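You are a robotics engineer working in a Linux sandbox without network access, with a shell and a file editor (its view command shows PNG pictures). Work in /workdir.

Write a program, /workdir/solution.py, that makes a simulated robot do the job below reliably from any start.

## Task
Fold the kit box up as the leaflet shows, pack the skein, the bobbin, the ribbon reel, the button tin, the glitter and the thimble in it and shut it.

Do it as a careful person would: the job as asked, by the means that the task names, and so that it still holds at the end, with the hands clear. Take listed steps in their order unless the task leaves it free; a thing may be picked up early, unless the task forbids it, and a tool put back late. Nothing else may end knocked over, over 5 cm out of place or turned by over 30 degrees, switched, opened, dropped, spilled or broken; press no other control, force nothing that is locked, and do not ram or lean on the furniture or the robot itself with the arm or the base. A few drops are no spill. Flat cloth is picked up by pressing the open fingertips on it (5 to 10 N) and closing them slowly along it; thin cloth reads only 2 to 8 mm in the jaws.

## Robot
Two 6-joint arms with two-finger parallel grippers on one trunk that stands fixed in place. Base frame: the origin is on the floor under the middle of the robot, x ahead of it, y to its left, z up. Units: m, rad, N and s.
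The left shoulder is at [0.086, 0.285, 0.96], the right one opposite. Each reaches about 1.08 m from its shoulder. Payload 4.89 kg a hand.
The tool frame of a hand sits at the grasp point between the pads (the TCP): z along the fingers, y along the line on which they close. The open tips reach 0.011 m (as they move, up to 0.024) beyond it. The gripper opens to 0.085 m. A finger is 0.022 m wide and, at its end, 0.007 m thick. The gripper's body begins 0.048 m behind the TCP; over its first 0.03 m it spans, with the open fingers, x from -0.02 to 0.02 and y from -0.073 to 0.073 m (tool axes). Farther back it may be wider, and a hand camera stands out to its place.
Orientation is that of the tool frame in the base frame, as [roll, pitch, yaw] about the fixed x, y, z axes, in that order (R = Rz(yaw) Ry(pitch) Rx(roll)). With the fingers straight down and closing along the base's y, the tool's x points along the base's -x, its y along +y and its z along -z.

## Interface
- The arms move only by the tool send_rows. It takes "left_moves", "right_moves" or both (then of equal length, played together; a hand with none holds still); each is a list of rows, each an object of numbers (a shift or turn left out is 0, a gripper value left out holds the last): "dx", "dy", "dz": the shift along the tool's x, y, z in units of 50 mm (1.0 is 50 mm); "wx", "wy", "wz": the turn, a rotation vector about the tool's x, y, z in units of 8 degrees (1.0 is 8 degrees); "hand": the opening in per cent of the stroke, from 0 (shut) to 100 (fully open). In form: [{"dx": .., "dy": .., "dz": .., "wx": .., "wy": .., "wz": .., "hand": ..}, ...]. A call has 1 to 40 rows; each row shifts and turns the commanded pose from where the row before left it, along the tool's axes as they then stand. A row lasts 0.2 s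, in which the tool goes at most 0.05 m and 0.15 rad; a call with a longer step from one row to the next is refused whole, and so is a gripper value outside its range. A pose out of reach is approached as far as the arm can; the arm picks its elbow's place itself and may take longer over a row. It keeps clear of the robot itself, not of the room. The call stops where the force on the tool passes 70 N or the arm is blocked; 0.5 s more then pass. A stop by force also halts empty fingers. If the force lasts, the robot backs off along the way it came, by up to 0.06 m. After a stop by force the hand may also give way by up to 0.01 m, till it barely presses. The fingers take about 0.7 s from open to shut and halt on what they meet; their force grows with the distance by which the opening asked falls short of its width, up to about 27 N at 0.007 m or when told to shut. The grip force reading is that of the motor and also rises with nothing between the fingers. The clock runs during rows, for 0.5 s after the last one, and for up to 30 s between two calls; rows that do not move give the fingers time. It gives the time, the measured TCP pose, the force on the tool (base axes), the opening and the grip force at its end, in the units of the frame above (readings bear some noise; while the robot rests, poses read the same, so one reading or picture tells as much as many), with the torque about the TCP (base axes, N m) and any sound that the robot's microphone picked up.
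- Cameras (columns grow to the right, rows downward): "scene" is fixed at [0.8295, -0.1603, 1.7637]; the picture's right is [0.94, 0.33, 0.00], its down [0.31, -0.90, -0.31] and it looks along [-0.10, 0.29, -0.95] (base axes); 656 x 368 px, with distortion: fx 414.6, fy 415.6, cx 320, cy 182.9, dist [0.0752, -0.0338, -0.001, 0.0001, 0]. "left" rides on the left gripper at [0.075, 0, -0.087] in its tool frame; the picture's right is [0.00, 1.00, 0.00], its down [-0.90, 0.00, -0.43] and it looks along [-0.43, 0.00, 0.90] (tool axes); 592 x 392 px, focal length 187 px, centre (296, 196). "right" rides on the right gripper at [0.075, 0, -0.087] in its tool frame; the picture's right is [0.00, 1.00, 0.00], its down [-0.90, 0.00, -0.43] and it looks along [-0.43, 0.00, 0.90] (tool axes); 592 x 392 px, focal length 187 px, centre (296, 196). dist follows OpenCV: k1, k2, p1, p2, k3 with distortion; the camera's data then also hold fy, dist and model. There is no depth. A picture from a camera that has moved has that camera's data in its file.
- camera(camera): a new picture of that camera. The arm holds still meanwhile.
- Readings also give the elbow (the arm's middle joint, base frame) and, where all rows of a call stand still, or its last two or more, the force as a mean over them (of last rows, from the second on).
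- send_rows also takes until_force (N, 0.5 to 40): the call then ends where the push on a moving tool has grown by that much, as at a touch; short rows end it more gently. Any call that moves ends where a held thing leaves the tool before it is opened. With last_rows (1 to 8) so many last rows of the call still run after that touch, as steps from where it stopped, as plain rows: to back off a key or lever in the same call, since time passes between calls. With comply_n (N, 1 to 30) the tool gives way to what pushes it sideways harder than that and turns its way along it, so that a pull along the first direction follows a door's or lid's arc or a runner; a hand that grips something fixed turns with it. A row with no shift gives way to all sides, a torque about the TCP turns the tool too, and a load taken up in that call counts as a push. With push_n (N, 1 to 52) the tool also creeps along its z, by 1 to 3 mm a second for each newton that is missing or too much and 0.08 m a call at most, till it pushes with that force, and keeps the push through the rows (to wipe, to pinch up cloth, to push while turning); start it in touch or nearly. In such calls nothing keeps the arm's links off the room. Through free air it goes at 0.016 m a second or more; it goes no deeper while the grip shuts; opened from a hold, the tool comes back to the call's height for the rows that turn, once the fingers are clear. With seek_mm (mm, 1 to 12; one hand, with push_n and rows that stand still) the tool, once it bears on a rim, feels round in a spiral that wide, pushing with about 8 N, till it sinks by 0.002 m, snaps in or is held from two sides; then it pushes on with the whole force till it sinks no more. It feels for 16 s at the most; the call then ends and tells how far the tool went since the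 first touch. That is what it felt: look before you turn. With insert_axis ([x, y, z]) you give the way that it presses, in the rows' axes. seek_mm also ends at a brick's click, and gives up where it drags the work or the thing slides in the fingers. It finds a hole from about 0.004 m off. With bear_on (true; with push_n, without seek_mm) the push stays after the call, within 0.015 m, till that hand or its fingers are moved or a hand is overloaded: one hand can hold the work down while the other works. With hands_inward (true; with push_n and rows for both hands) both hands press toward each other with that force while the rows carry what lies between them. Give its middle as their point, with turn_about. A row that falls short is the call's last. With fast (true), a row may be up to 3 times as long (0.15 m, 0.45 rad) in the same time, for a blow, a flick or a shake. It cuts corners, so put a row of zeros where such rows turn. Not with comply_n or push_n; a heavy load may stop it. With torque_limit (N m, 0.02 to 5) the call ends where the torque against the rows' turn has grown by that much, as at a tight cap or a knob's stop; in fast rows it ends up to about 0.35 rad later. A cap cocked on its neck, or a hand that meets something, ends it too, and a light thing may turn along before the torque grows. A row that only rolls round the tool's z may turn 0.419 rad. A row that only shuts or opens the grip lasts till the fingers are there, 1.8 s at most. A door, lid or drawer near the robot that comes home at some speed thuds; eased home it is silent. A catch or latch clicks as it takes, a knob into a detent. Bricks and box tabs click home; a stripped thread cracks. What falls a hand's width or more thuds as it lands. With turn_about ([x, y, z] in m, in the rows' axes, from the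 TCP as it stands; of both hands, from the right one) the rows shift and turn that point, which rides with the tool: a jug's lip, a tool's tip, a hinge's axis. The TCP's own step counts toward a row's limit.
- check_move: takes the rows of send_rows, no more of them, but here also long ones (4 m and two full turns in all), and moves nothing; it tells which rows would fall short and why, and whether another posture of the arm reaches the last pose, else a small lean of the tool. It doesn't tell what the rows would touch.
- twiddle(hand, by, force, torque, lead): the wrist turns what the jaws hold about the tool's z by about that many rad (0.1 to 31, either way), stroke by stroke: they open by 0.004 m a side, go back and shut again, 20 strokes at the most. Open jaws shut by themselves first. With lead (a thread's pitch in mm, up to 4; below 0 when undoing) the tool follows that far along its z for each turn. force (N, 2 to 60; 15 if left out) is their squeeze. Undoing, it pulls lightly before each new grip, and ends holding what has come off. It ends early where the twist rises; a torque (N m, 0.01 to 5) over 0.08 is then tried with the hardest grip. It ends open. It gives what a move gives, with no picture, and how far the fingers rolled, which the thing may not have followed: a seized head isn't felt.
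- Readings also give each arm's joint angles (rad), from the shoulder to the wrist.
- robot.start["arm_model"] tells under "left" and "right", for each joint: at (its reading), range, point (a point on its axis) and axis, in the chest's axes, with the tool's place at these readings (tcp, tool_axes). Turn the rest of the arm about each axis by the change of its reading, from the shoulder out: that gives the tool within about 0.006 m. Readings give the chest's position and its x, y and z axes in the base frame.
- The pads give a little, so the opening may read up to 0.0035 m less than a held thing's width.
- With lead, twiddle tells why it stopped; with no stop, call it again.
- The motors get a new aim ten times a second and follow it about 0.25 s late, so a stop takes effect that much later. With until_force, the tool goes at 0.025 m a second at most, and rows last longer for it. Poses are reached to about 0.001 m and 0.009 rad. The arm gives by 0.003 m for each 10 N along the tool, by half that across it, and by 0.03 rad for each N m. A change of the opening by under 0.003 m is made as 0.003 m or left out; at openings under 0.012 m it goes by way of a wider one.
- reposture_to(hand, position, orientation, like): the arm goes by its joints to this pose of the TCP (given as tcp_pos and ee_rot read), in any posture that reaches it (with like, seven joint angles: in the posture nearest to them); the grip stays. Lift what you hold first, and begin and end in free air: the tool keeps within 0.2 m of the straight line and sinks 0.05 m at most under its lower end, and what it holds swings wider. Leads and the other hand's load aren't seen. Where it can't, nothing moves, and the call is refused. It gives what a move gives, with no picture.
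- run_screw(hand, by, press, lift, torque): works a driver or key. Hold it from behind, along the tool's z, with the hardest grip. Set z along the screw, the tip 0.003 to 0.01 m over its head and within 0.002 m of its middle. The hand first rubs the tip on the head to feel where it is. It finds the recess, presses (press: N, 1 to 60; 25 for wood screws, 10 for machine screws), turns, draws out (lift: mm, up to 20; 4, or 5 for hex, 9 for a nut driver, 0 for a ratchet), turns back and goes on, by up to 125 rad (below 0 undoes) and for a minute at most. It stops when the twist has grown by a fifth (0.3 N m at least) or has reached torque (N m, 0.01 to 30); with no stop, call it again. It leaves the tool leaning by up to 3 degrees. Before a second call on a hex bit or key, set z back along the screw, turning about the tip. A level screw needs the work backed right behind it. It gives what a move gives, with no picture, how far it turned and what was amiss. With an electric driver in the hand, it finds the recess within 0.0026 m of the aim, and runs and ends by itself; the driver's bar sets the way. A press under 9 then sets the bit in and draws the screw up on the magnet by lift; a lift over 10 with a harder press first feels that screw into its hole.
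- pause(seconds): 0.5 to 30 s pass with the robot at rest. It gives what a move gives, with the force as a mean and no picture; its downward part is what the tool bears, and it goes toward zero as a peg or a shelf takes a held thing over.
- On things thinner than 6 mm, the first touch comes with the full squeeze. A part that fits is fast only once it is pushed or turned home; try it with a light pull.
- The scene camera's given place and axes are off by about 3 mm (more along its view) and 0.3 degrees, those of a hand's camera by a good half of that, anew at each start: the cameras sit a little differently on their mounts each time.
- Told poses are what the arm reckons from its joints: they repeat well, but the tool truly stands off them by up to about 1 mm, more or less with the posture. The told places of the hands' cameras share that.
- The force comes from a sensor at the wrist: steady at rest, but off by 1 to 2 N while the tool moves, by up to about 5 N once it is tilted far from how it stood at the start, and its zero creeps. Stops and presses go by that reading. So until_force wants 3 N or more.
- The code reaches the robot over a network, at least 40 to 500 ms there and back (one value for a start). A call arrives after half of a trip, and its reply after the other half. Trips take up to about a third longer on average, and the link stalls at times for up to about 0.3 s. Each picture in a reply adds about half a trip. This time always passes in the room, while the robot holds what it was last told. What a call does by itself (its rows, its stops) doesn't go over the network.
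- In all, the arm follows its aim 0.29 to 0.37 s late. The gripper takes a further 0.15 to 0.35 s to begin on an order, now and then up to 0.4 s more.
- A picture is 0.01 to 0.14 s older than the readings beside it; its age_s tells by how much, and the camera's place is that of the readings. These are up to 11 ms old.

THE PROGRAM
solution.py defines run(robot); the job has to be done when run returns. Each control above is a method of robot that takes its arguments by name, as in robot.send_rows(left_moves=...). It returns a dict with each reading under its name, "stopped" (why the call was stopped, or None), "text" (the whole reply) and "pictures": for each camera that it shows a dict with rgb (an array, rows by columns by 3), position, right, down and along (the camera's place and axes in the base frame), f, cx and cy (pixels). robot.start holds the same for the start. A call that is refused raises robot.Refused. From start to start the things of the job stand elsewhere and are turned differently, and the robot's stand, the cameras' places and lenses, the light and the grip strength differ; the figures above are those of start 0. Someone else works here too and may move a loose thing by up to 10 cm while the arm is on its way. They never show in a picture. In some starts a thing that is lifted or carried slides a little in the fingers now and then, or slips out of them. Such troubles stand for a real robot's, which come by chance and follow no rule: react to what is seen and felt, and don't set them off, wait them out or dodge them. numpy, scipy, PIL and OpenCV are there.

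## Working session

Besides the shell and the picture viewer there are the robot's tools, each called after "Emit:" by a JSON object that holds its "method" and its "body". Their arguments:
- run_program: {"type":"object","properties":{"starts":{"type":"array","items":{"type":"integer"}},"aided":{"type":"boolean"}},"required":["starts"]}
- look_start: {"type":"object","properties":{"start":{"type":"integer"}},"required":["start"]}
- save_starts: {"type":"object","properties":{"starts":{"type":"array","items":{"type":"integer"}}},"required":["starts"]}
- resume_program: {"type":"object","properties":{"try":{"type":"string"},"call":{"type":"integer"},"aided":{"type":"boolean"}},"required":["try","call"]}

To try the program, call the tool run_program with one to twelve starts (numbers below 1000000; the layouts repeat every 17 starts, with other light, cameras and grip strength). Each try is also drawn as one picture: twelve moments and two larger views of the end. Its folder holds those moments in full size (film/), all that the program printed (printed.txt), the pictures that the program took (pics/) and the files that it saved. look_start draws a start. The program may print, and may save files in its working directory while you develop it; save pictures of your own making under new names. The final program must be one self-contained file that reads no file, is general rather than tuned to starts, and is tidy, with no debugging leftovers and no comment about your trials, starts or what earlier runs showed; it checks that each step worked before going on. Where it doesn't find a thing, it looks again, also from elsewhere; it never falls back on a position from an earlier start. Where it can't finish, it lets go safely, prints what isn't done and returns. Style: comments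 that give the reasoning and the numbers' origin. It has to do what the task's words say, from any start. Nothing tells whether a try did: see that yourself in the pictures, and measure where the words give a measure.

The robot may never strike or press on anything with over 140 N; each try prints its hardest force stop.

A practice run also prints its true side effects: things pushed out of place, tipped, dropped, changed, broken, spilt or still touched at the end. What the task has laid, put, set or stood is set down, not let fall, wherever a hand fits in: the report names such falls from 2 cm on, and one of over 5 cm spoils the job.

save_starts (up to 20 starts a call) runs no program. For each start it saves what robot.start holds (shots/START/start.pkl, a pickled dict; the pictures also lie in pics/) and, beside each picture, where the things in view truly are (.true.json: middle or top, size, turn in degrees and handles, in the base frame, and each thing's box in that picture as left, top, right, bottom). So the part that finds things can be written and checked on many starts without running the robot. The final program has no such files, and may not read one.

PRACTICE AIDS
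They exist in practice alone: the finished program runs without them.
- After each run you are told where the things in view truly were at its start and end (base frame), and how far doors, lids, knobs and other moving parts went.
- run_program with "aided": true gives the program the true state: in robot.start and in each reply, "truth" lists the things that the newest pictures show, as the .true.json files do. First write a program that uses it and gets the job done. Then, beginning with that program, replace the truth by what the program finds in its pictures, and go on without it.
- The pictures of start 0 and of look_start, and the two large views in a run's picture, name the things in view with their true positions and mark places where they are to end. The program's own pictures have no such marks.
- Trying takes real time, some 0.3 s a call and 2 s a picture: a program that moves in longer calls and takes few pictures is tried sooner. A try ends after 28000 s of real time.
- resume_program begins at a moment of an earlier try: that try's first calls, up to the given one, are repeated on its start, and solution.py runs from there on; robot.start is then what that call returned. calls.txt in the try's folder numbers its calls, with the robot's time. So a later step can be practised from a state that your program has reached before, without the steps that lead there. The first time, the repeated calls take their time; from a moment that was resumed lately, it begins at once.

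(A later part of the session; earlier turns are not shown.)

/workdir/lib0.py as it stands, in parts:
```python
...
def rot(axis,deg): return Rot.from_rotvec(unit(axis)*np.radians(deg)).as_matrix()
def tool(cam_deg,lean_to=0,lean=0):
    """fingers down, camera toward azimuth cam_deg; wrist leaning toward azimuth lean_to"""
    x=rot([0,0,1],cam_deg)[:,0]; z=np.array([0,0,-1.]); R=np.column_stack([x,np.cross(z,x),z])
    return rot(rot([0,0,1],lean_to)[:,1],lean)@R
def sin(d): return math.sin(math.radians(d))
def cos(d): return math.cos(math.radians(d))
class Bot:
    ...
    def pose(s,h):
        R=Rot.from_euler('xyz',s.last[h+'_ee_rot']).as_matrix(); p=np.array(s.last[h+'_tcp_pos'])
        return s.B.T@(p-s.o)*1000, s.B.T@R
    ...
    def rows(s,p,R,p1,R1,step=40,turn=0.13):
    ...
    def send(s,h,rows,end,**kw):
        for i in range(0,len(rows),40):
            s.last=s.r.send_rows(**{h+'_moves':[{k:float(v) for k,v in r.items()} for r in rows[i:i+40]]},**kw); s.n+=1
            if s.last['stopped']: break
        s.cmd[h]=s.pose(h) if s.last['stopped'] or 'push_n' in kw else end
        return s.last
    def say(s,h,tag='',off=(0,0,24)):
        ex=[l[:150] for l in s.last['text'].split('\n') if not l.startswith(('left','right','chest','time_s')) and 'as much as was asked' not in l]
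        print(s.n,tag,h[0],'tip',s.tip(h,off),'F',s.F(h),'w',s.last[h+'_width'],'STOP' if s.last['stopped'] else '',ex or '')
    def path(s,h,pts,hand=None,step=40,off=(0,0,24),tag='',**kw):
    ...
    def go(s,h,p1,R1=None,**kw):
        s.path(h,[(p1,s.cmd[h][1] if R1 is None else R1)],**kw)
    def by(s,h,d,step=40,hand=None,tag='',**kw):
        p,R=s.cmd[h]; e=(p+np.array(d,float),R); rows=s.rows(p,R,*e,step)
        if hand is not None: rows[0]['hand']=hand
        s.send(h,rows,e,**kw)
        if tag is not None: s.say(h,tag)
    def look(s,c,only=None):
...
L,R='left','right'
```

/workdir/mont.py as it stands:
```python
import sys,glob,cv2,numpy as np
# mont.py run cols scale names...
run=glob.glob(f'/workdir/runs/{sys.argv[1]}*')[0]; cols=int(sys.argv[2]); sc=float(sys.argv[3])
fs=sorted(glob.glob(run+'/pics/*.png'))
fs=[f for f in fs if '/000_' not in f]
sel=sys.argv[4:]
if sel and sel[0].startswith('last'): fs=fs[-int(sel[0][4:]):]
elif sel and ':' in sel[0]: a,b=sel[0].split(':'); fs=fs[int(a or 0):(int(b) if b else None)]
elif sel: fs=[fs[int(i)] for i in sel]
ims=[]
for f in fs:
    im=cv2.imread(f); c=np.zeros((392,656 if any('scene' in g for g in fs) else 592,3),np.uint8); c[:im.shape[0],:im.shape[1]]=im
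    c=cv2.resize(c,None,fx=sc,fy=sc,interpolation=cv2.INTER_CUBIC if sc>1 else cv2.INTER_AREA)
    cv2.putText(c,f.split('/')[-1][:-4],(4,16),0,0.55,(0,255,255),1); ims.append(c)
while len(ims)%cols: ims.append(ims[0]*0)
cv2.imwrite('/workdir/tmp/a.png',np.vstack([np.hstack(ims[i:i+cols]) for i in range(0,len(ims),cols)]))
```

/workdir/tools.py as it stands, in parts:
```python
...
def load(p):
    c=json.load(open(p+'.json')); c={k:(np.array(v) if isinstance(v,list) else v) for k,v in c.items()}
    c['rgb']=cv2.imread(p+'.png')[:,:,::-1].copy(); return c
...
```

Emit:
{"method": "resume_program", "body": {"try": "runs/005_start0", "call": 22, "aided": true}}

```text
start 0: the program ran to its end; ended at 167 s after 37 calls; force stops 0; side effects: kit box is still touched; picture: runs/006_start0/film.png
truly, at the start (base frame, m): kit box middle [0.626, 0.231, 0.741], turned 103.0 degrees; skein middle [1.079, 0.239, 0.756], turned -86.0 degrees; kit box inside top [0.625, 0.231, 0.743], turned 103.0 degrees; bobbin middle [0.88, 0.362, 0.753], turned 143.0 degrees; ribbon reel middle [1.035, 0.065, 0.749], turned 67.0 degrees; button tin middle [0.951, 0.15, 0.75], turned -91.0 degrees; glitter middle [0.825, 0.07, 0.752], turned -24.0 degrees; thimble middle [1.004, 0.141, 0.751], turned 42.0 degrees; leaflet middle [0.735, 0.502, 0.873], turned 2.0 degrees; kit box left back ear middle [0.544, 0.092, 0.741], turned to 0.0 degrees (shut 90.0, open 0.0); kit box right side middle [0.6, 0.345, 0.741], turned to 0.0 degrees (shut 90.0, open 0.0); kit box left lid wing middle [0.433, 0.077, 0.741], turned to 0.0 degrees (shut 90.0, open 0.0); kit box right front ear middle [0.71, 0.371, 0.741], turned to -0.0 degrees (shut 90.0, open 0.0); kit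 box right back ear middle [0.491, 0.32, 0.741], turned to 0.0 degrees (shut 90.0, open 0.0); kit box left side middle [0.653, 0.117, 0.741], turned to 0.0 degrees (shut 90.0, open 0.0); kit box front wall middle [0.736, 0.257, 0.741], turned to -0.0 degrees (shut 90.0, open 0.0)
truly, at the end (base frame, m): kit box middle [0.629, 0.23, 0.741], turned 103.0 degrees; skein middle [1.079, 0.239, 0.756], turned -86.0 degrees; kit box inside top [0.628, 0.23, 0.743], turned 103.0 degrees; bobbin middle [0.88, 0.362, 0.753], turned 143.0 degrees; ribbon reel middle [1.035, 0.065, 0.749], turned 67.0 degrees; button tin middle [0.951, 0.15, 0.75], turned -91.0 degrees; glitter middle [0.825, 0.07, 0.752], turned -24.0 degrees; thimble middle [1.004, 0.141, 0.751], turned 42.0 degrees; kit box left side middle [0.65, 0.144, 0.767], turned to 96.9 degrees (shut 90.0, open 0.0); kit box right side middle [0.603, 0.344, 0.742], turned to 0.2 degrees (shut 90.0, open 0.0); kit box left back ear middle [0.554, 0.101, 0.769], turned to -45.2 degrees (shut 90.0, open 0.0); kit box left front ear middle [0.756, 0.148, 0.769], turned to -45.2 degrees (shut 90.0, open 0.0); kit box back wall middle [0.52, 0.204, 0.742], turned to 0.3 degrees (shut 90.0, open 0.0); kit box front wall middle [0.739, 0.256, 0.742], turned to 0.0 degrees (shut 90.0, open 0.0); kit box right back ear middle [0.494, 0.318, 0.742], turned to 0.2 degrees (shut 90.0, open 0.0); kit box right front ear middle [0.712, 0.37, 0.742], turned to 0.0 degrees (shut 90.0, open 0.0)
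truly, parts that move: kit box left back ear turns from 90 (shut) to 0 (open) degrees: 0 at the start, -78.9 to 0 on the way, -45.2 at the end; kit box right side turns from 90 (shut) to 0 (open) degrees: 0 at the start, 0 to 0.2 on the way, 0.2 at the end; kit box left lid wing turns from 90 (shut) to 0 (open) degrees: 0 at the start, 0 to 0 on the way, 0 at the end; kit box right front ear turns from 90 (shut) to 0 (open) degrees: -0 at the start, -0 to -0 on the way, 0 at the end; kit box right back ear turns from 90 (shut) to 0 (open) degrees: 0 at the start, 0 to 0.2 on the way, 0.2 at the end; kit box left side turns from 90 (shut) to 0 (open) degrees: 0 at the start, 0 to 161.8 on the way, 96.9 at the end; kit box front wall turns from 90 (shut) to 0 (open) degrees: -0 at the start, -0 to -0 on the way, 0 at the end; kit box back wall turns from 90 (shut) to 0 (open) degrees: -0 at the start, -0 to 0.3 on the way, 0.3 at the end
1 push90 r tip [   0.3 -105.4   43.6] F [ 0.1 -3.9 -0.9] w 0.0  
2 look right BOX [ 1.9 -0.5  1. ] y103.0 t0; left side=89
4 look right BOX [ 1.9 -0.5  1. ] y103.0 t0; left side=44
5 push90 r tip [   0.6 -105.1   43.5] F [ 1.  -3.3 -0.7] w 0.0  
5 held r tip [   0.6 -105.    43.5] F [ 0.7 -3.3 -0.8] w 0.0  
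6 look right BOX [ 1.7 -1.4  1. ] y103.0 t0; left side=90
8 look right BOX [ 1.7 -1.4  1. ] y103.0 t0; left side=52
9 push90 r tip [   0.6 -105.    43. ] F [-0.8 -3.8 -0.3] w 0.0  
10 look right BOX [ 1.7 -1.4  1. ] y103.0 t0; left side=90
12 look right BOX [ 1.7 -1.4  1. ] y103.0 t0; left side=52
13 push120 r tip [  0.4 -83.9  38.6] F [-0.6 -4.1  1.2] w 0.0  
14 look right BOX [ 1.7 -1.4  1. ] y103.0 t0; left side=120
16 look right BOX [ 1.7 -1.4  1. ] y103.0 t0; left side=61
17 push150 r tip [  0.6 -70.6  27.8] F [-2.8 -9.5  8.5] w 0.0  
18 look right BOX [ 1.7 -1.4  1. ] y103.0 t0; left side=143; left back ear=-16; left front ear=-16
20 look right BOX [ 1.7 -1.4  1. ] y103.0 t0; left side=74; left back ear=-5; left front ear=-5
21 push165 r tip [  0.5 -66.7  22.3] F [ -5.4 -14.   16.9] w 0.0  
22 look right BOX [ 2.7 -1.7  1. ] y103.0 t0; left side=153; left back ear=-47; left front ear=-47
24 look right BOX [ 2.7 -1.7  1. ] y103.0 t0; left side=83; left back ear=-31; left front ear=-31
25 push180 r tip [  0.7 -63.8  15.5] F [-10.  -15.2  25.9] w 0.0  
26 look right BOX [ 2.7 -1.7  1. ] y103.0 t0; left side=162; left back ear=-79; left front ear=-79
28 look right BOX [ 2.7 -1.7  1. ] y103.0 t0; left side=90; left back ear=-39; left front ear=-39
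29 look right BOX [ 2.5 -2.6  1. ] y103.0 t0; left side=90; left back ear=-39; left front ear=-39
30 push180 r tip [  0.2 -63.7  15.3] F [ -9.4 -14.7  25.2] w 0.0  
30 held r tip [  1.1 -63.3  15.3] F [ -8.7 -14.8  28.7] w 0.0  
31 look right BOX [ 2.7 -1.7  1. ] y103.0 t0; left side=162; left back ear=-79; left front ear=-79
33 look right BOX [ 2.7 -1.7  1. ] y103.0 t0; left side=97; left back ear=-45; left front ear=-45
34 look scene BOX [ 2.7 -1.7  1. ] y103.0 t0; left side=97; left back ear=-45; left front ear=-45
```

```bash
cd /workdir; cat lib0.py > solution.py
cat >> solution.py <<'EOF'
import time
def run(robot):
    b=Bot(robot)
    def push(t):
        if t<90: return [0,-91.5-50.7*cos(t)-1.5*sin(t)-11,1.5+50.7*sin(t)-1.5*cos(t)-9]
        r=41.7
        return [0,-91.5-r*cos(t)-1.5*sin(t)-11,1.5+r*sin(t)-1.5*cos(t)]
    def fold(t0,tt,hold=0):
        b.path(R,[np.array(push(t0))+[0,-12,0]]+[push(t) for t in range(t0,tt+1,5)],step=8,tag=None)
        h=hold
        while h>0: b.last=robot.pause(seconds=min(h,30)); h-=30
        b.say(R,f'held {hold}')
        b.path(R,[push(t) for t in range(tt,t0,-10)]+[np.array(push(t0))+[0,-15,0]],step=10,tag=None); b.look(R)
    fold(25,90,3)
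    fold(35,90,6)
    fold(35,90,15)
    fold(35,90,30)
    fold(35,90,120)
    fold(45,130,0)
    fold(45,130,10)
    fold(45,130,30)
EOF
```

```text
(no output)
```

Emit:
{"method": "resume_program", "body": {"try": "runs/005_start0", "call": 22, "aided": true}}

```text
start 0: the program ran to its end; ended at 302 s after 34 calls; force stops 0; side effects: kit box is still touched; picture: runs/007_start0/film.png
truly, at the start (base frame, m): kit box middle [0.626, 0.231, 0.741], turned 103.0 degrees; skein middle [1.079, 0.239, 0.756], turned -86.0 degrees; kit box inside top [0.625, 0.231, 0.743], turned 103.0 degrees; bobbin middle [0.88, 0.362, 0.753], turned 143.0 degrees; ribbon reel middle [1.035, 0.065, 0.749], turned 67.0 degrees; button tin middle [0.951, 0.15, 0.75], turned -91.0 degrees; glitter middle [0.825, 0.07, 0.752], turned -24.0 degrees; thimble middle [1.004, 0.141, 0.751], turned 42.0 degrees; leaflet middle [0.735, 0.502, 0.873], turned 2.0 degrees; kit box left back ear middle [0.544, 0.092, 0.741], turned to 0.0 degrees (shut 90.0, open 0.0); kit box right side middle [0.6, 0.345, 0.741], turned to 0.0 degrees (shut 90.0, open 0.0); kit box left lid wing middle [0.433, 0.077, 0.741], turned to 0.0 degrees (shut 90.0, open 0.0); kit box right front ear middle [0.71, 0.371, 0.741], turned to -0.0 degrees (shut 90.0, open 0.0); kit box right back ear middle [0.491, 0.32, 0.741], turned to 0.0 degrees (shut 90.0, open 0.0); kit box left side middle [0.653, 0.117, 0.741], turned to 0.0 degrees (shut 90.0, open 0.0); kit box front wall middle [0.736, 0.257, 0.741], turned to -0.0 degrees (shut 90.0, open 0.0)
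truly, at the end (base frame, m): kit box middle [0.629, 0.229, 0.741], turned 103.0 degrees; skein middle [1.079, 0.239, 0.756], turned -86.0 degrees; kit box inside top [0.628, 0.229, 0.743], turned 103.0 degrees; bobbin middle [0.88, 0.362, 0.753], turned 143.0 degrees; ribbon reel middle [1.035, 0.065, 0.749], turned 67.0 degrees; button tin middle [0.951, 0.15, 0.75], turned -91.0 degrees; glitter middle [0.825, 0.07, 0.752], turned -24.0 degrees; thimble middle [1.004, 0.141, 0.751], turned 42.0 degrees; kit box left side middle [0.652, 0.135, 0.767], turned to 77.6 degrees (shut 90.0, open 0.0); kit box right side middle [0.603, 0.343, 0.742], turned to 0.2 degrees (shut 90.0, open 0.0); kit box back wall middle [0.52, 0.204, 0.741], turned to 0.1 degrees (shut 90.0, open 0.0); kit box front wall middle [0.739, 0.255, 0.742], turned to 0.0 degrees (shut 90.0, open 0.0); kit box left back ear middle [0.543, 0.11, 0.766], turned to 0.0 degrees (shut 90.0, open 0.0); kit box left front ear middle [0.761, 0.161, 0.766], turned to -0.0 degrees (shut 90.0, open 0.0); kit box right back ear middle [0.494, 0.318, 0.742], turned to 0.2 degrees (shut 90.0, open 0.0); kit box right front ear middle [0.712, 0.369, 0.742], turned to -0.0 degrees (shut 90.0, open 0.0)
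truly, parts that move: kit box left back ear turns from 90 (shut) to 0 (open) degrees: 0 at the start, 0 to 0 on the way, 0 at the end; kit box right side turns from 90 (shut) to 0 (open) degrees: 0 at the start, 0 to 0.2 on the way, 0.2 at the end; kit box left lid wing turns from 90 (shut) to 0 (open) degrees: 0 at the start, 0 to 0 on the way, 0 at the end; kit box right front ear turns from 90 (shut) to 0 (open) degrees: -0 at the start, -0 to -0 on the way, -0 at the end; kit box right back ear turns from 90 (shut) to 0 (open) degrees: 0 at the start, 0 to 0.2 on the way, 0.2 at the end; kit box left side turns from 90 (shut) to 0 (open) degrees: 0 at the start, 0 to 130.7 on the way, 77.6 at the end; kit box front wall turns from 90 (shut) to 0 (open) degrees: -0 at the start, -0 to -0 on the way, 0 at the end; kit box back wall turns from 90 (shut) to 0 (open) degrees: 0.1 at the start, 0.1 to 0.1 on the way, 0.1 at the end
1 held 3 r tip [   0.6 -105.3   43.8] F [ 0.2 -3.5 -0.9] w 0.0  
3 look right BOX [ 1.9 -0.5  1. ] y103.0 t0; left side=49
4 held 6 r tip [   0.3 -104.9   43.4] F [-0.  -3.6 -0.4] w 0.0  
6 look right BOX [ 1.7 -1.4  1. ] y103.0 t0; left side=52
7 held 15 r tip [   1.1 -104.9   43.4] F [-0.8 -3.5  0.4] w 0.0  
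9 look right BOX [ 1.7 -1.4  1. ] y103.0 t0; left side=52
10 held 30 r tip [   0.9 -105.2   43.6] F [ 0.2 -3.6 -0.9] w 0.0  
12 look right BOX [ 2.7 -1.7  1. ] y103.0 t0; left side=52
13 held 120 r tip [   0.5 -105.2   43.7] F [ 0.5 -3.9 -0.3] w 0.0  
15 look right BOX [ 2.5 -2.6  1. ] y103.0 t0; left side=53
16 held 0 r tip [  0.7 -78.5  35.4] F [ 0.2 -4.6  1.7] w 0.0  
18 look right BOX [ 2.5 -2.6  1. ] y103.0 t0; left side=66
19 held 10 r tip [  0.4 -78.   35.3] F [-1.  -4.   1.6] w 0.0  
21 look right BOX [ 2.5 -2.6  1. ] y103.0 t0; left side=77
22 held 30 r tip [  0.9 -77.7  34.8] F [ 0.3 -2.8  1.9] w 0.0  
24 look right BOX [ 2.5 -2.6  1. ] y103.0 t0; left side=78
```

```bash
cd /workdir; cat > kin.py <<'EOF'
import numpy as np, math
from scipy.spatial.transform import Rotation as Rot
def ik(side,p,R):
    """p mm base frame. returns q(6), points"""
    m=np.array([1,-1. if side=='left' else 1,1])
    p=p*m; z=R[:,2]*m; x=R[:,0]*m
    base=np.array([60,-420,960.])
    W=p-242*z-base
    rho=math.hypot(W[0],W[1])
    if rho<140: return None
    q0=math.atan2(W[1],W[0])-math.asin(134/rho)
    er=np.array([math.cos(q0),math.sin(q0),0]); el=np.array([-er[1],er[0],0])
    d=np.cross(z,el); s=np.linalg.norm(d); d/=s
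    w=W-100*d; r,h=w@er,w[2]; D=math.hypot(r,h)
    c=(D*D-425**2-392**2)/(2*425*392)
    if abs(c)>1: return None
    q2=math.acos(c); q1=math.atan2(r,h)-math.atan2(392*math.sin(q2),425+392*math.cos(q2))
    q3=q1+q2+math.atan2(d[2],d@er)
    q4=math.atan2(s,z@el)
    q5=math.atan2(np.cross(-d,x)@z,-d@x)
    return np.array([q0,q1,q2,q3,q4,q5])
if __name__=='__main__':
    import pickle
    for i in (0,5,13):
        d=pickle.load(open(f'shots/{i}/start.pkl','rb'))
        for h in ('left','right'):
            print(np.round(ik(h,np.array(d[h+'_tcp_pos'])*1000,Rot.from_euler('xyz',d[h+'_ee_rot']).as_matrix()),3),d[h+'_joint angles'])
    # check against the product of exponentials for a random posture
    for h in ('left','right'):
        M=d['arm_model'][h]; q=np.array([0.3,0.5,0,1.2,2.1,1.1,-0.8]); p=np.array(M['tcp']); R=np.array(M['tool_axes']).T
        for j in range(6,-1,-1):
            if j==2: continue
            Q=Rot.from_rotvec(np.array(M['axis'][j])*(q[j]-M['at'][j])).as_matrix(); c=np.array(M['point'][j]); p=c+Q@(p-c); R=Q@R
        print(np.round(ik(h,(p+[0,0,0.96])*1000,R),3),q)
EOF
python3 kin.py
cat lib0.py > solution.py
cat >> solution.py <<'EOF'
def run(robot):
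    b=Bot(robot)
    O=(0,0,11)
    b.go(L,[0,0,60],tool(180),off=O,tag=None)
    b.go(L,[0,0,6],off=O,tag=None)
    b.go(L,[0,0,0],off=O,step=3,tag='press')
    b.go(L,[0,-30,0],off=O,step=8,tag='slide'); b.look(L)
    b.path(L,[([0,-30,0],tool(180-a)) for a in np.arange(2,13.3,2.2)],off=O,tag='turn'); b.look(L)
    b.go(L,[-25,-90,0],off=O,step=15,tag='slide'); b.look(L)
    b.by(L,[0,0,100]); b.look(L); b.look('scene')
EOF
```

```text
[-0.194  0.122  1.643  1.765  1.57  -0.193] [-0.194, 0.122, 0.0, 1.644, 1.765, 1.571, -0.192]
[0.304 0.216 1.762 1.978 1.571 0.304] [0.304, 0.216, 0.0, 1.761, 1.977, 1.571, 0.304]
[0.413 0.551 1.264 1.815 1.571 0.414] [0.412, 0.55, 0.0, 1.265, 1.815, 1.571, 0.414]
[-0.487 -0.04   1.89   1.849  1.57  -0.489] [-0.487, -0.04, 0.0, 1.888, 1.85, 1.571, -0.489]
[0.427 0.312 1.525 1.836 1.571 0.425] [0.426, 0.311, 0.0, 1.525, 1.838, 1.571, 0.426]
[-0.431 -0.277  2.164  1.886  1.573 -0.43 ] [-0.431, -0.278, 0.0, 2.164, 1.887, 1.573, -0.431]
[ 0.3  0.5  1.2  2.1  1.1 -0.8] [ 0.3  0.5  0.   1.2  2.1  1.1 -0.8]
[ 0.3  0.5  1.2  2.1  1.1 -0.8] [ 0.3  0.5  0.   1.2  2.1  1.1 -0.8]
```

Emit:
{"method": "run_program", "body": {"starts": [0], "aided": true}}

```text
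start 0: the program ran to its end; ended at 12 s after 12 calls; force stops 0; side effects: none; picture: runs/008_start0/film.png
truly, at the start (base frame, m): kit box middle [0.626, 0.231, 0.741], turned 103.0 degrees; skein middle [1.079, 0.239, 0.756], turned -86.0 degrees; kit box inside top [0.625, 0.231, 0.743], turned 103.0 degrees; bobbin middle [0.88, 0.362, 0.753], turned 143.0 degrees; ribbon reel middle [1.035, 0.065, 0.749], turned 67.0 degrees; button tin middle [0.951, 0.15, 0.75], turned -91.0 degrees; glitter middle [0.825, 0.07, 0.752], turned -24.0 degrees; thimble middle [1.004, 0.141, 0.751], turned 42.0 degrees; leaflet middle [0.735, 0.502, 0.873], turned 2.0 degrees; kit box left back ear middle [0.544, 0.092, 0.741], turned to 0.0 degrees (shut 90.0, open 0.0); kit box right side middle [0.6, 0.345, 0.741], turned to 0.0 degrees (shut 90.0, open 0.0); kit box left lid wing middle [0.433, 0.077, 0.741], turned to 0.0 degrees (shut 90.0, open 0.0); kit box right front ear middle [0.71, 0.371, 0.741], turned to -0.0 degrees (shut 90.0, open 0.0); kit box right back ear middle [0.491, 0.32, 0.741], turned to 0.0 degrees (shut 90.0, open 0.0); kit box left side middle [0.653, 0.117, 0.741], turned to 0.0 degrees (shut 90.0, open 0.0); kit box front wall middle [0.736, 0.257, 0.741], turned to -0.0 degrees (shut 90.0, open 0.0)
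truly, at the end (base frame, m): kit box middle [0.626, 0.17, 0.741], turned 99.0 degrees; skein middle [1.079, 0.239, 0.756], turned -86.0 degrees; kit box inside top [0.625, 0.17, 0.743], turned 99.0 degrees; bobbin middle [0.88, 0.362, 0.753], turned 143.0 degrees; ribbon reel middle [1.035, 0.065, 0.749], turned 67.0 degrees; button tin middle [0.951, 0.15, 0.75], turned -91.0 degrees; glitter middle [0.825, 0.07, 0.752], turned -24.0 degrees; thimble middle [1.004, 0.141, 0.751], turned 42.0 degrees; kit box left side middle [0.645, 0.055, 0.742], turned to 0.1 degrees (shut 90.0, open 0.0); kit box back wall middle [0.516, 0.153, 0.741], turned to 0.0 degrees (shut 90.0, open 0.0); kit box front wall middle [0.737, 0.188, 0.742], turned to 0.0 degrees (shut 90.0, open 0.0); kit box left back ear middle [0.534, 0.037, 0.742], turned to 0.2 degrees (shut 90.0, open 0.0); kit box left front ear middle [0.756, 0.072, 0.742], turned to 0.0 degrees (shut 90.0, open 0.0); kit box right side middle [0.608, 0.286, 0.742], turned to 0.1 degrees (shut 90.0, open 0.0); kit box wall top middle [0.766, 0.192, 0.742], turned to -0.0 degrees (shut 90.0, open 0.0); kit box right back ear middle [0.498, 0.269, 0.742], turned to 0.2 degrees (shut 90.0, open 0.0)
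truly, parts that move: kit box left back ear turns from 90 (shut) to 0 (open) degrees: 0 at the start, 0 to 0.2 on the way, 0.2 at the end; kit box right side turns from 90 (shut) to 0 (open) degrees: 0 at the start, 0 to 0.1 on the way, 0.1 at the end; kit box left lid wing turns from 90 (shut) to 0 (open) degrees: 0 at the start, 0 to 0 on the way, 0 at the end; kit box right front ear turns from 90 (shut) to 0 (open) degrees: -0 at the start, -0 to -0 on the way, -0 at the end; kit box right back ear turns from 90 (shut) to 0 (open) degrees: 0 at the start, 0 to 0.2 on the way, 0.2 at the end; kit box left side turns from 90 (shut) to 0 (open) degrees: 0 at the start, 0 to 0.1 on the way, 0.1 at the end; kit box front wall turns from 90 (shut) to 0 (open) degrees: -0 at the start, -0 to -0 on the way, 0 at the end; kit box back wall turns from 90 (shut) to 0 (open) degrees: -0 at the start, -0 to -0 on the way, 0 at the end
3 press l tip [-0.3  0.4  2.4] F [-2.7  0.6  7.8] w 0.0856  
4 slide l tip [  0.6 -28.6   2.3] F [0.1 3.7 7.5] w 0.086  
5 look left BOX [  1.5 -19.9   1. ] y102.0 t0
6 turn l tip [  0.5 -30.3   2.2] F [-0.1 -0.5  7.5] w 0.086  
7 look left BOX [  2.2 -21.1   1. ] y101.0 t0
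8 slide l tip [-24.  -89.2   2.2] F [1.9 3.4 7.9] w 0.086  
9 look left BOX [-12.7 -58.6   1. ] y99.0 t0
10  l tip [-26.  -89.5  86.5] F [ 0.  -0.3  0. ] w 0.0852  
11 look left BOX [-13.9 -59.4   1. ] y99.0 t0
12 look scene BOX [-13.9 -59.4   1. ] y99.0 t0
```

```bash
cd /workdir; cat >> lib0.py <<'EOF'
V=lambda *a:np.array(a,float)
UP=V(0,0,1)
def az(v): return math.degrees(math.atan2(v[1],v[0]))
def reframe(b,o,yaw):
    W={h:(b.B@p+b.o*1000,b.B@Rr) for h,(p,Rr) in b.cmd.items()}
    b.o=np.array([o[0],o[1],0.74]); b.B=rot(UP,yaw)
    b.cmd={h:(b.B.T@(p-b.o*1000),b.B.T@Rr) for h,(p,Rr) in W.items()}
def reloc(b,c='scene'):
    T=b.look(c)['truth']; T=T.get('things',T) if isinstance(T,dict) else T
    box=[t for t in T if t['name']=='kit box'][0]; A=[V(0,0)]; P=[V(*box['centre'][:2])]
    for t in T:
        k={'kit box right side':(0,91.5),'kit box left side':(0,-91.5),'kit box front wall':(86.5,0),'kit box back wall':(-86.5,0)}.get(t['name'])
        if k: A.append(V(*k)/1000); P.append(V(*t['pivot'][:2]))
    A=np.array(A); P=np.array(P); a=A-A.mean(0); p=P-P.mean(0)
    y=math.degrees(math.atan2((a[:,0]*p[:,1]-a[:,1]*p[:,0]).sum(),(a*p).sum())) if len(A)>2 else box['yaw']-90
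    y=(y+box['yaw']-90)/2
    o=P.mean(0)-rot(UP,y)[:2,:2]@A.mean(0); reframe(b,o,y); print('frame',np.round(o*1000,1),round(y,2))
def reach(w): return 24-57.2+math.sqrt(57.5**2-(w/2-5.5)**2)
def wait(b,h,t): b.last=b.r.pause(seconds=t); b.n+=1; b.say(h,'held')
def hold(b,h,uv,Rt,z=3):
    drop=abs(Rt[2,0])*11+abs(Rt[2,1])*7
    b.path(h,[(V(*uv,90),Rt),(V(*uv,z+drop+6),Rt)],hand=0,tag=None)
    b.go(h,V(*uv,z+drop-12),step=9,tag='hold')
def up(b,h,z=110):
    p=b.cmd[h][0]+b.cmd[h][1]@V(0,0,24); b.go(h,V(p[0],p[1],z),tag=None)
def panel(H,out,r,t,face=0,n=UP): return H+r*(out*cos(t)+n*sin(t))+face*(n*cos(t)-out*sin(t))
def pry(b,h,H,out,r,Rt,pen=7.5,to=50):
    off=V(0,0,24)-11*np.sign(Rt[:,0]@out)*V(1,0,0)
    E=panel(H,out,r,0); E[2]=0
    b.path(h,[(E+out*7+UP*80,Rt),E+out*7+UP*6],off=off,hand=0,tag=None)
    b.path(h,[E+out*6-UP*1.5,E+out*2-UP*1.5,E-out*pen-UP*1.5],step=4,off=off,tag='bite')
    b.path(h,[panel(H,out,r-pen,t,-2.5) for t in np.linspace(0,to,11)[1:]],off=off,tag='pry')
    return off
def over(b,h,H,out,r,off,t0,t1,rho,secs):
    P=[panel(H,out,r+8,52,-2),panel(H,out,r+10,t0)+V(0,0,-4),panel(H,out,r+10,t0)*V(1,1,0)+V(0,0,5)]
    for t in np.arange(t0,t1,7).tolist()+[t1]:
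        q=panel(H,out,r,t,-1.5)-UP*(r-rho) if t<90 else panel(H,out,rho,t,-1.5)
        q[2]=max(q[2],4); P.append(q)
    b.path(h,P,off=off,step=20,tag='over'); wait(b,h,secs)
    b.path(h,[panel(H,out,rho,t,-2) for t in np.arange(t1,90,-15)]+[panel(H,out,rho,90,-25),panel(H,out,rho,90,-25)+UP*50],off=off,step=20,tag=None)
def side(b,h,s,Rt,u=0):
    H=V(u,s*91.5,1.5); out=V(0,s,0)
    off=pry(b,h,H,out,50.7,Rt); over(b,h,H,out,50.7,off,20,137,41,5)
def support(Rt,d):
    return 11*abs(Rt[:,0]@d)+7.5*abs(Rt[:,1]@d)
def ear(b,h,s,e,Rt,t1=150,secs=2):
    H=V(e*83,s*94,18); out=V(e,0,0); n=V(0,-s,0)
    def at(t,rho=38,gap=0):
        m=-(n*cos(t)-out*sin(t)); return panel(H,out,rho,t,0,n)+m*(1.5+gap+support(Rt,m))
    b.path(h,[(at(0,gap=16)+UP*70,Rt),at(0,gap=16)],tag=None)
    b.path(h,[at(t) for t in np.arange(0,t1+1,10)],tag=f'ear{s}{e}',step=12)
    b.look(h)
    wait(b,h,secs)
    b.path(h,[at(t) for t in np.arange(t1,75,-20)]+[at(70),at(70)+UP*70],tag=None,step=25)
    b.look(h)
EOF
cat lib0.py > solution.py
cat >> solution.py <<'EOF'
def run(robot):
    b=Bot(robot)
    hold(b,L,(0,35),tool(135,150,20))
    side(b,R,-1,tool(-90))
    b.look(R)
    b.go(L,[-60,60,220],tag=None)
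    Rg=tool(180,-90,10)
    b.path(R,[(V(-30,-110,100),Rg),V(-30,-97,22)],hand=45,tag=None)
    b.by(R,[0,0,0],hand=0,tag='grip')
    p,Rr=b.cmd[R]; Q=rot(UP,-13.2); d=b.B.T@V(0,-75,0)
    b.path(R,[(Q@p+d,Q@Rr)],off=(0,0,0),step=15,tag='moved')
    b.by(R,[0,0,0],hand=45,tag=None)
    up(b,R)
    reloc(b,R)
    hold(b,R,(0,-30),tool(-135,-120,20))
    side(b,L,1,tool(90))
    b.look(L)
    ear(b,L,1,1,tool(90,90,5))
    ear(b,L,1,-1,tool(90,90,5))
    b.look('scene')
EOF
```

```text
(no output)
```

Emit:
{"method": "run_program", "body": {"starts": [0], "aided": true}}

```text
start 0: the program ran to its end; ended at 86 s after 38 calls; force stops 0; side effects: kit box is still touched; picture: runs/009_start0/film.png
truly, at the start (base frame, m): kit box middle [0.626, 0.231, 0.741], turned 103.0 degrees; skein middle [1.079, 0.239, 0.756], turned -86.0 degrees; kit box inside top [0.625, 0.231, 0.743], turned 103.0 degrees; bobbin middle [0.88, 0.362, 0.753], turned 143.0 degrees; ribbon reel middle [1.035, 0.065, 0.749], turned 67.0 degrees; button tin middle [0.951, 0.15, 0.75], turned -91.0 degrees; glitter middle [0.825, 0.07, 0.752], turned -24.0 degrees; thimble middle [1.004, 0.141, 0.751], turned 42.0 degrees; leaflet middle [0.735, 0.502, 0.873], turned 2.0 degrees; kit box left back ear middle [0.544, 0.092, 0.741], turned to 0.0 degrees (shut 90.0, open 0.0); kit box right side middle [0.6, 0.345, 0.741], turned to 0.0 degrees (shut 90.0, open 0.0); kit box left lid wing middle [0.433, 0.077, 0.741], turned to 0.0 degrees (shut 90.0, open 0.0); kit box right front ear middle [0.71, 0.371, 0.741], turned to -0.0 degrees (shut 90.0, open 0.0); kit box right back ear middle [0.491, 0.32, 0.741], turned to 0.0 degrees (shut 90.0, open 0.0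); kit box left side middle [0.653, 0.117, 0.741], turned to 0.0 degrees (shut 90.0, open 0.0); kit box front wall middle [0.736, 0.257, 0.741], turned to -0.0 degrees (shut 90.0, open 0.0)
truly, at the end (base frame, m): kit box middle [0.627, 0.153, 0.741], turned 90.0 degrees; skein middle [1.079, 0.239, 0.756], turned -86.0 degrees; kit box inside top [0.625, 0.153, 0.743], turned 90.0 degrees; bobbin middle [0.88, 0.362, 0.753], turned 143.0 degrees; ribbon reel middle [1.035, 0.065, 0.749], turned 67.0 degrees; button tin middle [0.951, 0.15, 0.75], turned -91.0 degrees; glitter middle [0.828, 0.053, 0.752], turned -14.0 degrees; thimble middle [1.004, 0.141, 0.751], turned 42.0 degrees; kit box left side middle [0.627, 0.056, 0.766], turned to 76.1 degrees (shut 90.0, open 0.0); kit box right back ear middle [0.54, 0.224, 0.774], turned to 83.5 degrees (shut 90.0, open 0.0); kit box back wall middle [0.514, 0.153, 0.741], turned to 0.1 degrees (shut 90.0, open 0.0); kit box left back ear middle [0.515, 0.055, 0.766], turned to 0.0 degrees (shut 90.0, open 0.0); kit box front wall middle [0.739, 0.153, 0.742], turned to 0.0 degrees (shut 90.0, open 0.0); kit box left front ear middle [0.739, 0.056, 0.766], turned to -0.0 degrees (shut 90.0, open 0.0); kit box right side middle [0.627, 0.252, 0.766], turned to 74.5 degrees (shut 90.0, open 0.0); kit box right front ear middle [0.713, 0.224, 0.774], turned to 84.2 degrees (shut 90.0, open 0.0)
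truly, parts that move: kit box left back ear turns from 90 (shut) to 0 (open) degrees: 0 at the start, 0 to 0 on the way, 0 at the end; kit box right side turns from 90 (shut) to 0 (open) degrees: 0 at the start, 0 to 133.3 on the way, 74.5 at the end; kit box left lid wing turns from 90 (shut) to 0 (open) degrees: 0 at the start, 0 to 0 on the way, 0 at the end; kit box right front ear turns from 90 (shut) to 0 (open) degrees: -0 at the start, -0 to 149.4 on the way, 84.2 at the end; kit box right back ear turns from 90 (shut) to 0 (open) degrees: 0 at the start, 0 to 148.5 on the way, 83.5 at the end; kit box left side turns from 90 (shut) to 0 (open) degrees: 0 at the start, 0 to 131.3 on the way, 76.1 at the end; kit box front wall turns from 90 (shut) to 0 (open) degrees: -0 at the start, -0 to 0.1 on the way, 0 at the end; kit box back wall turns from 90 (shut) to 0 (open) degrees: -0 at the start, -0 to 0.1 on the way, 0.1 at the end
2 hold l tip [ 0.6 35.   6. ] F [-2.5 -1.5 25.4] w 0.0  
4 bite r tip [   0.4 -140.9   -0.4] F [ -0.6 -15.1   3.6] w 0.0  
5 pry r tip [   0.6 -126.2   35.9] F [ -0.5 -12.    5.3] w 0.0  
6 over r tip [  0.4 -63.3  33.6] F [ 0.2 -2.3  4.3] w 0.0  
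7 held r tip [  0.4 -74.2  33.4] F [ 0.2 -1.4  4. ] w 0.0  
9 look right BOX [1.4 1.7 1. ] y103.0 t0; left side=76
12 grip r tip [-29.7 -97.1  23.3] F [-0.2 -0.1  4.2] w 0.0028  
13 moved r tip [ -68.9 -165.    46.9] F [0.2 0.9 0.1] w 0.0028  
16 look right BOX [-18.6 -74.7   2. ] y90.0 t0; left side=76
frame [625.3 154.1] -0.03
18 hold r tip [  0.7 -29.7   5.9] F [-3.4 -2.5 20.8] w 0.0  
20 bite l tip [  0.4 141.3  -0.1] F [ 1.  17.6  4.3] w 0.0  
21 pry l tip [  0.5 127.1  35.5] F [-0.  13.5  6.2] w 0.0  
22 over l tip [ 0.2 63.8 32. ] F [0.4 2.  4.2] w 0.0  
23 held l tip [ 0.1 74.7 31.8] F [0.4 1.5 4.3] w 0.0  
25 look left BOX [ 1.7 -1.1  1. ] y90.0 t0; left side=76; right side=77
27 ear11 l tip [57.1 62.7 18.2] F [ 0.7 -1.3  1. ] w 0.0  
28 look left BOX [ 1.7 -1.1  1. ] y90.0 t0; right front ear=149; left side=76; right side=74
29 held l tip [57.1 62.8 18.1] F [ 0.7 -0.5  0.9] w 0.0  
31 look left BOX [ 1.7 -1.1  1. ] y90.0 t0; left side=76; right front ear=84; right side=74
33 ear1-1 l tip [-58.   63.6  17.2] F [-1.  -1.1  1.3] w 0.0  
34 look left BOX [ 1.7 -1.1  1. ] y90.0 t0; right back ear=148; left side=76; right side=76; right front ear=84
35 held l tip [-58.1  63.5  17.3] F [-0.9 -1.   1.4] w 0.0  
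37 look left BOX [ 1.7 -1.1  1. ] y90.0 t0; left side=76; right back ear=84; right side=74; right front ear=84
38 look scene BOX [ 1.7 -1.1  1. ] y90.0 t0; left side=76; right back ear=84; right side=74; right front ear=84
```

```bash
cd /workdir; python3 mont.py 009 3 0.8
```

```text
(no output)
```

View /workdir/tmp/a.png

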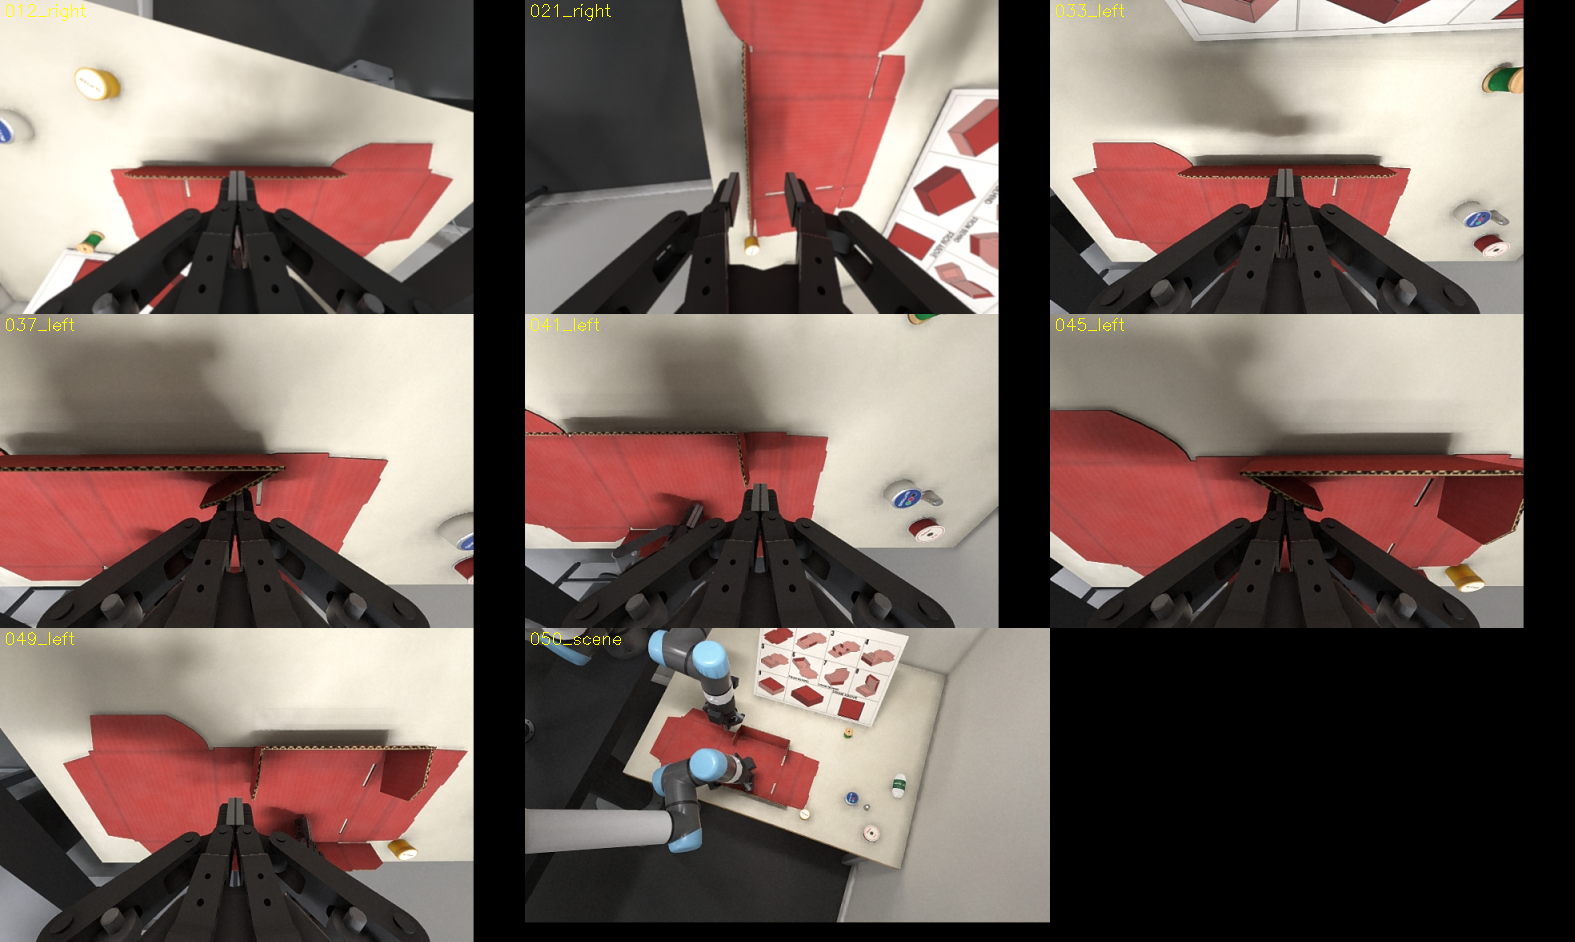

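```bash
cd /workdir; cat >> lib0.py <<'EOF'
def hpath(b,h,pts,tag=''):
    """pts: (tcp,R,opening mm), one row each (split if long)"""
    p,Rr=b.cmd[h]; rows=[]
    for p1,R1,w in pts:
        rs=b.rows(p,Rr,p1,R1,30); rs[0]['hand']=min(100,max(0,w/0.85)); rows+=rs; p,Rr=p1,R1
    b.send(h,rows,(p,Rr)); b.say(h,tag)
def front(b,h,Rt,v=0):
    H=V(86.5,v,1.5); out=V(1,0,0); r=105.5
    off=V(0,-7*np.sign(Rt[:,1]@out),24)
    E=V(192,v,0); pen=4.5
    b.path(h,[(E+out*7+UP*80,Rt),E+out*7+UP*6],off=off,hand=0,tag=None)
    b.path(h,[E+out*6-UP*1.5,E+out*2-UP*1.5,E-out*pen-UP*1.5],step=4,off=off,tag='bite')
    b.path(h,[panel(H,out,r-pen,t,-2.5) for t in np.linspace(0,20,7)[1:]],off=off,tag='pry'); b.look(h)
    b.path(h,[panel(H,out,r-pen,t,-2.5) for t in np.linspace(20,42,6)[1:]],off=off,tag='pry'); b.look(h)
    b.path(h,[panel(H,out,r+8,42,-2),panel(H,out,r+10,18),V(202,v,6)],off=off,step=20,tag='out'); b.look(h)
    b.path(h,[panel(H,out,r,t,-1.5)-UP*min(14,panel(H,out,r,t)[2]-5) for t in np.arange(12,98,6)],off=off,step=20,tag='up'); b.look(h)
    T=V(86.5,v,53)
    b.path(h,[panel(T,UP,42,t,-1.5,-out) for t in np.arange(20,81,10)],off=off,step=20,tag='over'); b.look(h)
    return off
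def roll(b,h,Rt,v=0):
    def at(uB,z,w): return (V(uB+w/2,v,z+reach(w)),Rt,w)
    hpath(b,h,[at(52.5,61,w) for w in (12,20,28,36,44,44)],'open'); b.look(h)
    def down(be):
        u=83-36*cos(be)-1.5*sin(be)-3*be/90; return at(u,53-36*sin(be)+1.5*cos(be),90-u+3*cos(be))
    for grp in ((0,10,20,30),(38,46,54),(60,66,72),(78,84,90)):
        hpath(b,h,[down(be) for be in grp],f'down{grp[-1]}'); b.look(h)
    hpath(b,h,[(V(83.2,v,17+24),Rt,0)],'pinch'); wait(b,h,2); b.look(h)
    b.by(h,[0,0,0],hand=40); up(b,h); b.look(h)
EOF
cat lib0.py > solution.py
cat >> solution.py <<'EOF'
def run(robot):
    b=Bot(robot); reframe(b,(0.627,0.153),0)
    b.by(R,[0,0,60],tag=None); b.cmd[R]=b.pose(R)
    b.go(R,[-20,-160,130],tool(-90,-90,5),tag=None)
    hold(b,L,(0,30),tool(135,150,20))
    b.look=lambda c:0
    ear(b,R,-1,1,tool(-90,-90,5))
    ear(b,R,-1,-1,tool(-90,-90,5))
    del b.look
    b.go(R,[-60,-120,130],tool(-135,-130,25),tag=None)
    up(b,L); b.go(L,[190,40,130],tool(90),tag=None)
    reloc(b,L)
    hold(b,R,(-30,-25),tool(-135,-130,25))
    front(b,L,tool(90))
    roll(b,L,tool(90))
    b.look('scene')
EOF
```

```text
(no output)
```

Emit:
{"method": "resume_program", "body": {"try": "runs/009_start0", "call": 38, "aided": true}}

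```text
start 0: the program ran to its end; ended at 156 s after 47 calls; force stops 0; side effects: kit box is still touched; picture: runs/010_start0/film.png
truly, at the start (base frame, m): kit box middle [0.626, 0.231, 0.741], turned 103.0 degrees; skein middle [1.079, 0.239, 0.756], turned -86.0 degrees; kit box inside top [0.625, 0.231, 0.743], turned 103.0 degrees; bobbin middle [0.88, 0.362, 0.753], turned 143.0 degrees; ribbon reel middle [1.035, 0.065, 0.749], turned 67.0 degrees; button tin middle [0.951, 0.15, 0.75], turned -91.0 degrees; glitter middle [0.825, 0.07, 0.752], turned -24.0 degrees; thimble middle [1.004, 0.141, 0.751], turned 42.0 degrees; leaflet middle [0.735, 0.502, 0.873], turned 2.0 degrees; kit box left back ear middle [0.544, 0.092, 0.741], turned to 0.0 degrees (shut 90.0, open 0.0); kit box right side middle [0.6, 0.345, 0.741], turned to 0.0 degrees (shut 90.0, open 0.0); kit box left lid wing middle [0.433, 0.077, 0.741], turned to 0.0 degrees (shut 90.0, open 0.0); kit box right front ear middle [0.71, 0.371, 0.741], turned to -0.0 degrees (shut 90.0, open 0.0); kit box right back ear middle [0.491, 0.32, 0.741], turned to 0.0 degrees (shut 90.0, open 0.0); kit box left side middle [0.653, 0.117, 0.741], turned to 0.0 degrees (shut 90.0, open 0.0); kit box front wall middle [0.736, 0.257, 0.741], turned to -0.0 degrees (shut 90.0, open 0.0)
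truly, at the end (base frame, m): kit box middle [0.628, 0.154, 0.741], turned 90.0 degrees; skein middle [1.079, 0.239, 0.756], turned -86.0 degrees; kit box inside top [0.626, 0.154, 0.743], turned 90.0 degrees; bobbin middle [0.88, 0.362, 0.753], turned 143.0 degrees; ribbon reel middle [1.035, 0.065, 0.749], turned 67.0 degrees; button tin middle [0.951, 0.15, 0.75], turned -91.0 degrees; glitter middle [0.828, 0.053, 0.752], turned -14.0 degrees; thimble middle [1.004, 0.141, 0.751], turned 42.0 degrees; kit box left back ear middle [0.541, 0.082, 0.774], turned to 82.9 degrees (shut 90.0, open 0.0); kit box left side middle [0.628, 0.055, 0.766], turned to 73.0 degrees (shut 90.0, open 0.0); kit box back wall middle [0.515, 0.154, 0.741], turned to 0.1 degrees (shut 90.0, open 0.0); kit box right back ear middle [0.541, 0.225, 0.774], turned to 83.5 degrees (shut 90.0, open 0.0); kit box left front ear middle [0.715, 0.083, 0.774], turned to 82.1 degrees (shut 90.0, open 0.0); kit box right front ear middle [0.714, 0.224, 0.774], turned to 84.1 degrees (shut 90.0, open 0.0); kit box front wall middle [0.74, 0.154, 0.742], turned to 0.8 degrees (shut 90.0, open 0.0); kit box right side middle [0.627, 0.252, 0.766], turned to 74.4 degrees (shut 90.0, open 0.0)
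truly, parts that move: kit box left back ear turns from 90 (shut) to 0 (open) degrees: 0 at the start, 0 to 147.9 on the way, 82.9 at the end; kit box right side turns from 90 (shut) to 0 (open) degrees: 0 at the start, 0 to 133.3 on the way, 74.4 at the end; kit box left lid wing turns from 90 (shut) to 0 (open) degrees: 0 at the start, 0 to 0 on the way, 0 at the end; kit box right front ear turns from 90 (shut) to 0 (open) degrees: -0 at the start, -0 to 149.4 on the way, 84.1 at the end; kit box right back ear turns from 90 (shut) to 0 (open) degrees: 0 at the start, 0 to 148.5 on the way, 83.5 at the end; kit box left side turns from 90 (shut) to 0 (open) degrees: 0 at the start, 0 to 131.3 on the way, 73 at the end; kit box front wall turns from 90 (shut) to 0 (open) degrees: -0 at the start, -0 to 10.6 on the way, 0.8 at the end; kit box back wall turns from 90 (shut) to 0 (open) degrees: -0 at the start, -0 to 0.1 on the way, 0.1 at the end
.3 0.9 1. ] y90.0 t0; left back ear=83; left side=73; inner wall=-1; wall top=-1; front wall=1; right back ear=84; left front ear=82
25 out l tip [203.2   0.6   5.7] F [-0.2 -0.1  0.5] w 0.0  
26 look left BOX [0.3 0.9 1. ] y90.0 t0; inner wall=-1; left back ear=83; wall top=-1; left side=73; front wall=1; right back ear=84; left front ear=82
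27 up l tip [77.4  0.3 91.7] F [ 0.5 -0.5  0.3] w 0.0  
28 look left BOX [0.3 0.9 1. ] y90.0 t0; left back ear=83; left side=73; left front ear=82; right front ear=84; right back ear=84; front wall=1; wall top=-1
29 over l tip [46.2  0.3 61. ] F [-0.  -0.1  0.9] w 0.0  
30 look left BOX [0.3 0.9 1. ] y90.0 t0; left back ear=83; left side=73; left front ear=82; right front ear=84; front wall=1; right back ear=84; wall top=-1
31 open l tip [75.6  0.3 58.6] F [-0.5 -0.2  0.2] w 0.0444  
32 look left BOX [0.3 0.9 1. ] y90.0 t0; left back ear=83; left side=73; left front ear=82; right front ear=84; front wall=1; wall top=-1; right back ear=84
33 down30 l tip [72.4  0.2 33.9] F [-0.5  0.   0.8] w 0.0424  
34 look left BOX [0.3 0.9 1. ] y90.0 t0; left back ear=83; front wall=1; left side=73; left front ear=82; right front ear=84; wall top=-1; inner wall=-1
35 down54 l tip [76.3  0.7 23.6] F [-0.3 -0.1  0.5] w 0.0328  
36 look left BOX [0.3 0.9 1. ] y90.0 t0; front wall=1; left back ear=83; left front ear=82; right front ear=84; left side=73; wall top=-1; inner wall=-1
37 down72 l tip [81.   0.8 18.9] F [-0.3 -0.4  0.2] w 0.0224  
38 look left BOX [0.3 0.9 1. ] y90.0 t0; front wall=1; left back ear=83; left front ear=82; right front ear=84; wall top=-1; left side=73; inner wall=-1
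39 down90 l tip [85.3  0.9 16.4] F [-0.5 -0.4  0.4] w 0.0116  
40 look left BOX [0.3 0.9 1. ] y90.0 t0; front wall=1; left back ear=83; wall top=-1; left front ear=82; right front ear=84; left side=73; inner wall=-1
41 pinch l tip [84.4  0.8 16.2] F [-0.3 -0.2  0.2] w 0.0  
42 held l tip [84.4  0.8 16.3] F [-0.2 -0.6  0.6] w 0.0  
43 look left BOX [0.3 0.9 1. ] y90.0 t0; front wall=1; left back ear=83; wall top=-1; left front ear=82; right front ear=84; left side=73; inner wall=-1
44  l tip [84.1  0.7 16.7] F [-0.2 -0.6  0.2] w 0.034  
46 look left BOX [1.3 0.9 1. ] y90.0 t0; left back ear=83; left side=73; right back ear=84; left front ear=82; right front ear=84; front wall=1; right side=74
47 look scene BOX [1.3 0.9 1. ] y90.0 t0; left back ear=83; left side=73; right back ear=84; left front ear=82; right front ear=84; front wall=1; right side=74
```

```bash
cd /workdir; python3 mont.py 010 4 0.7 1:13
```

```text
(no output)
```

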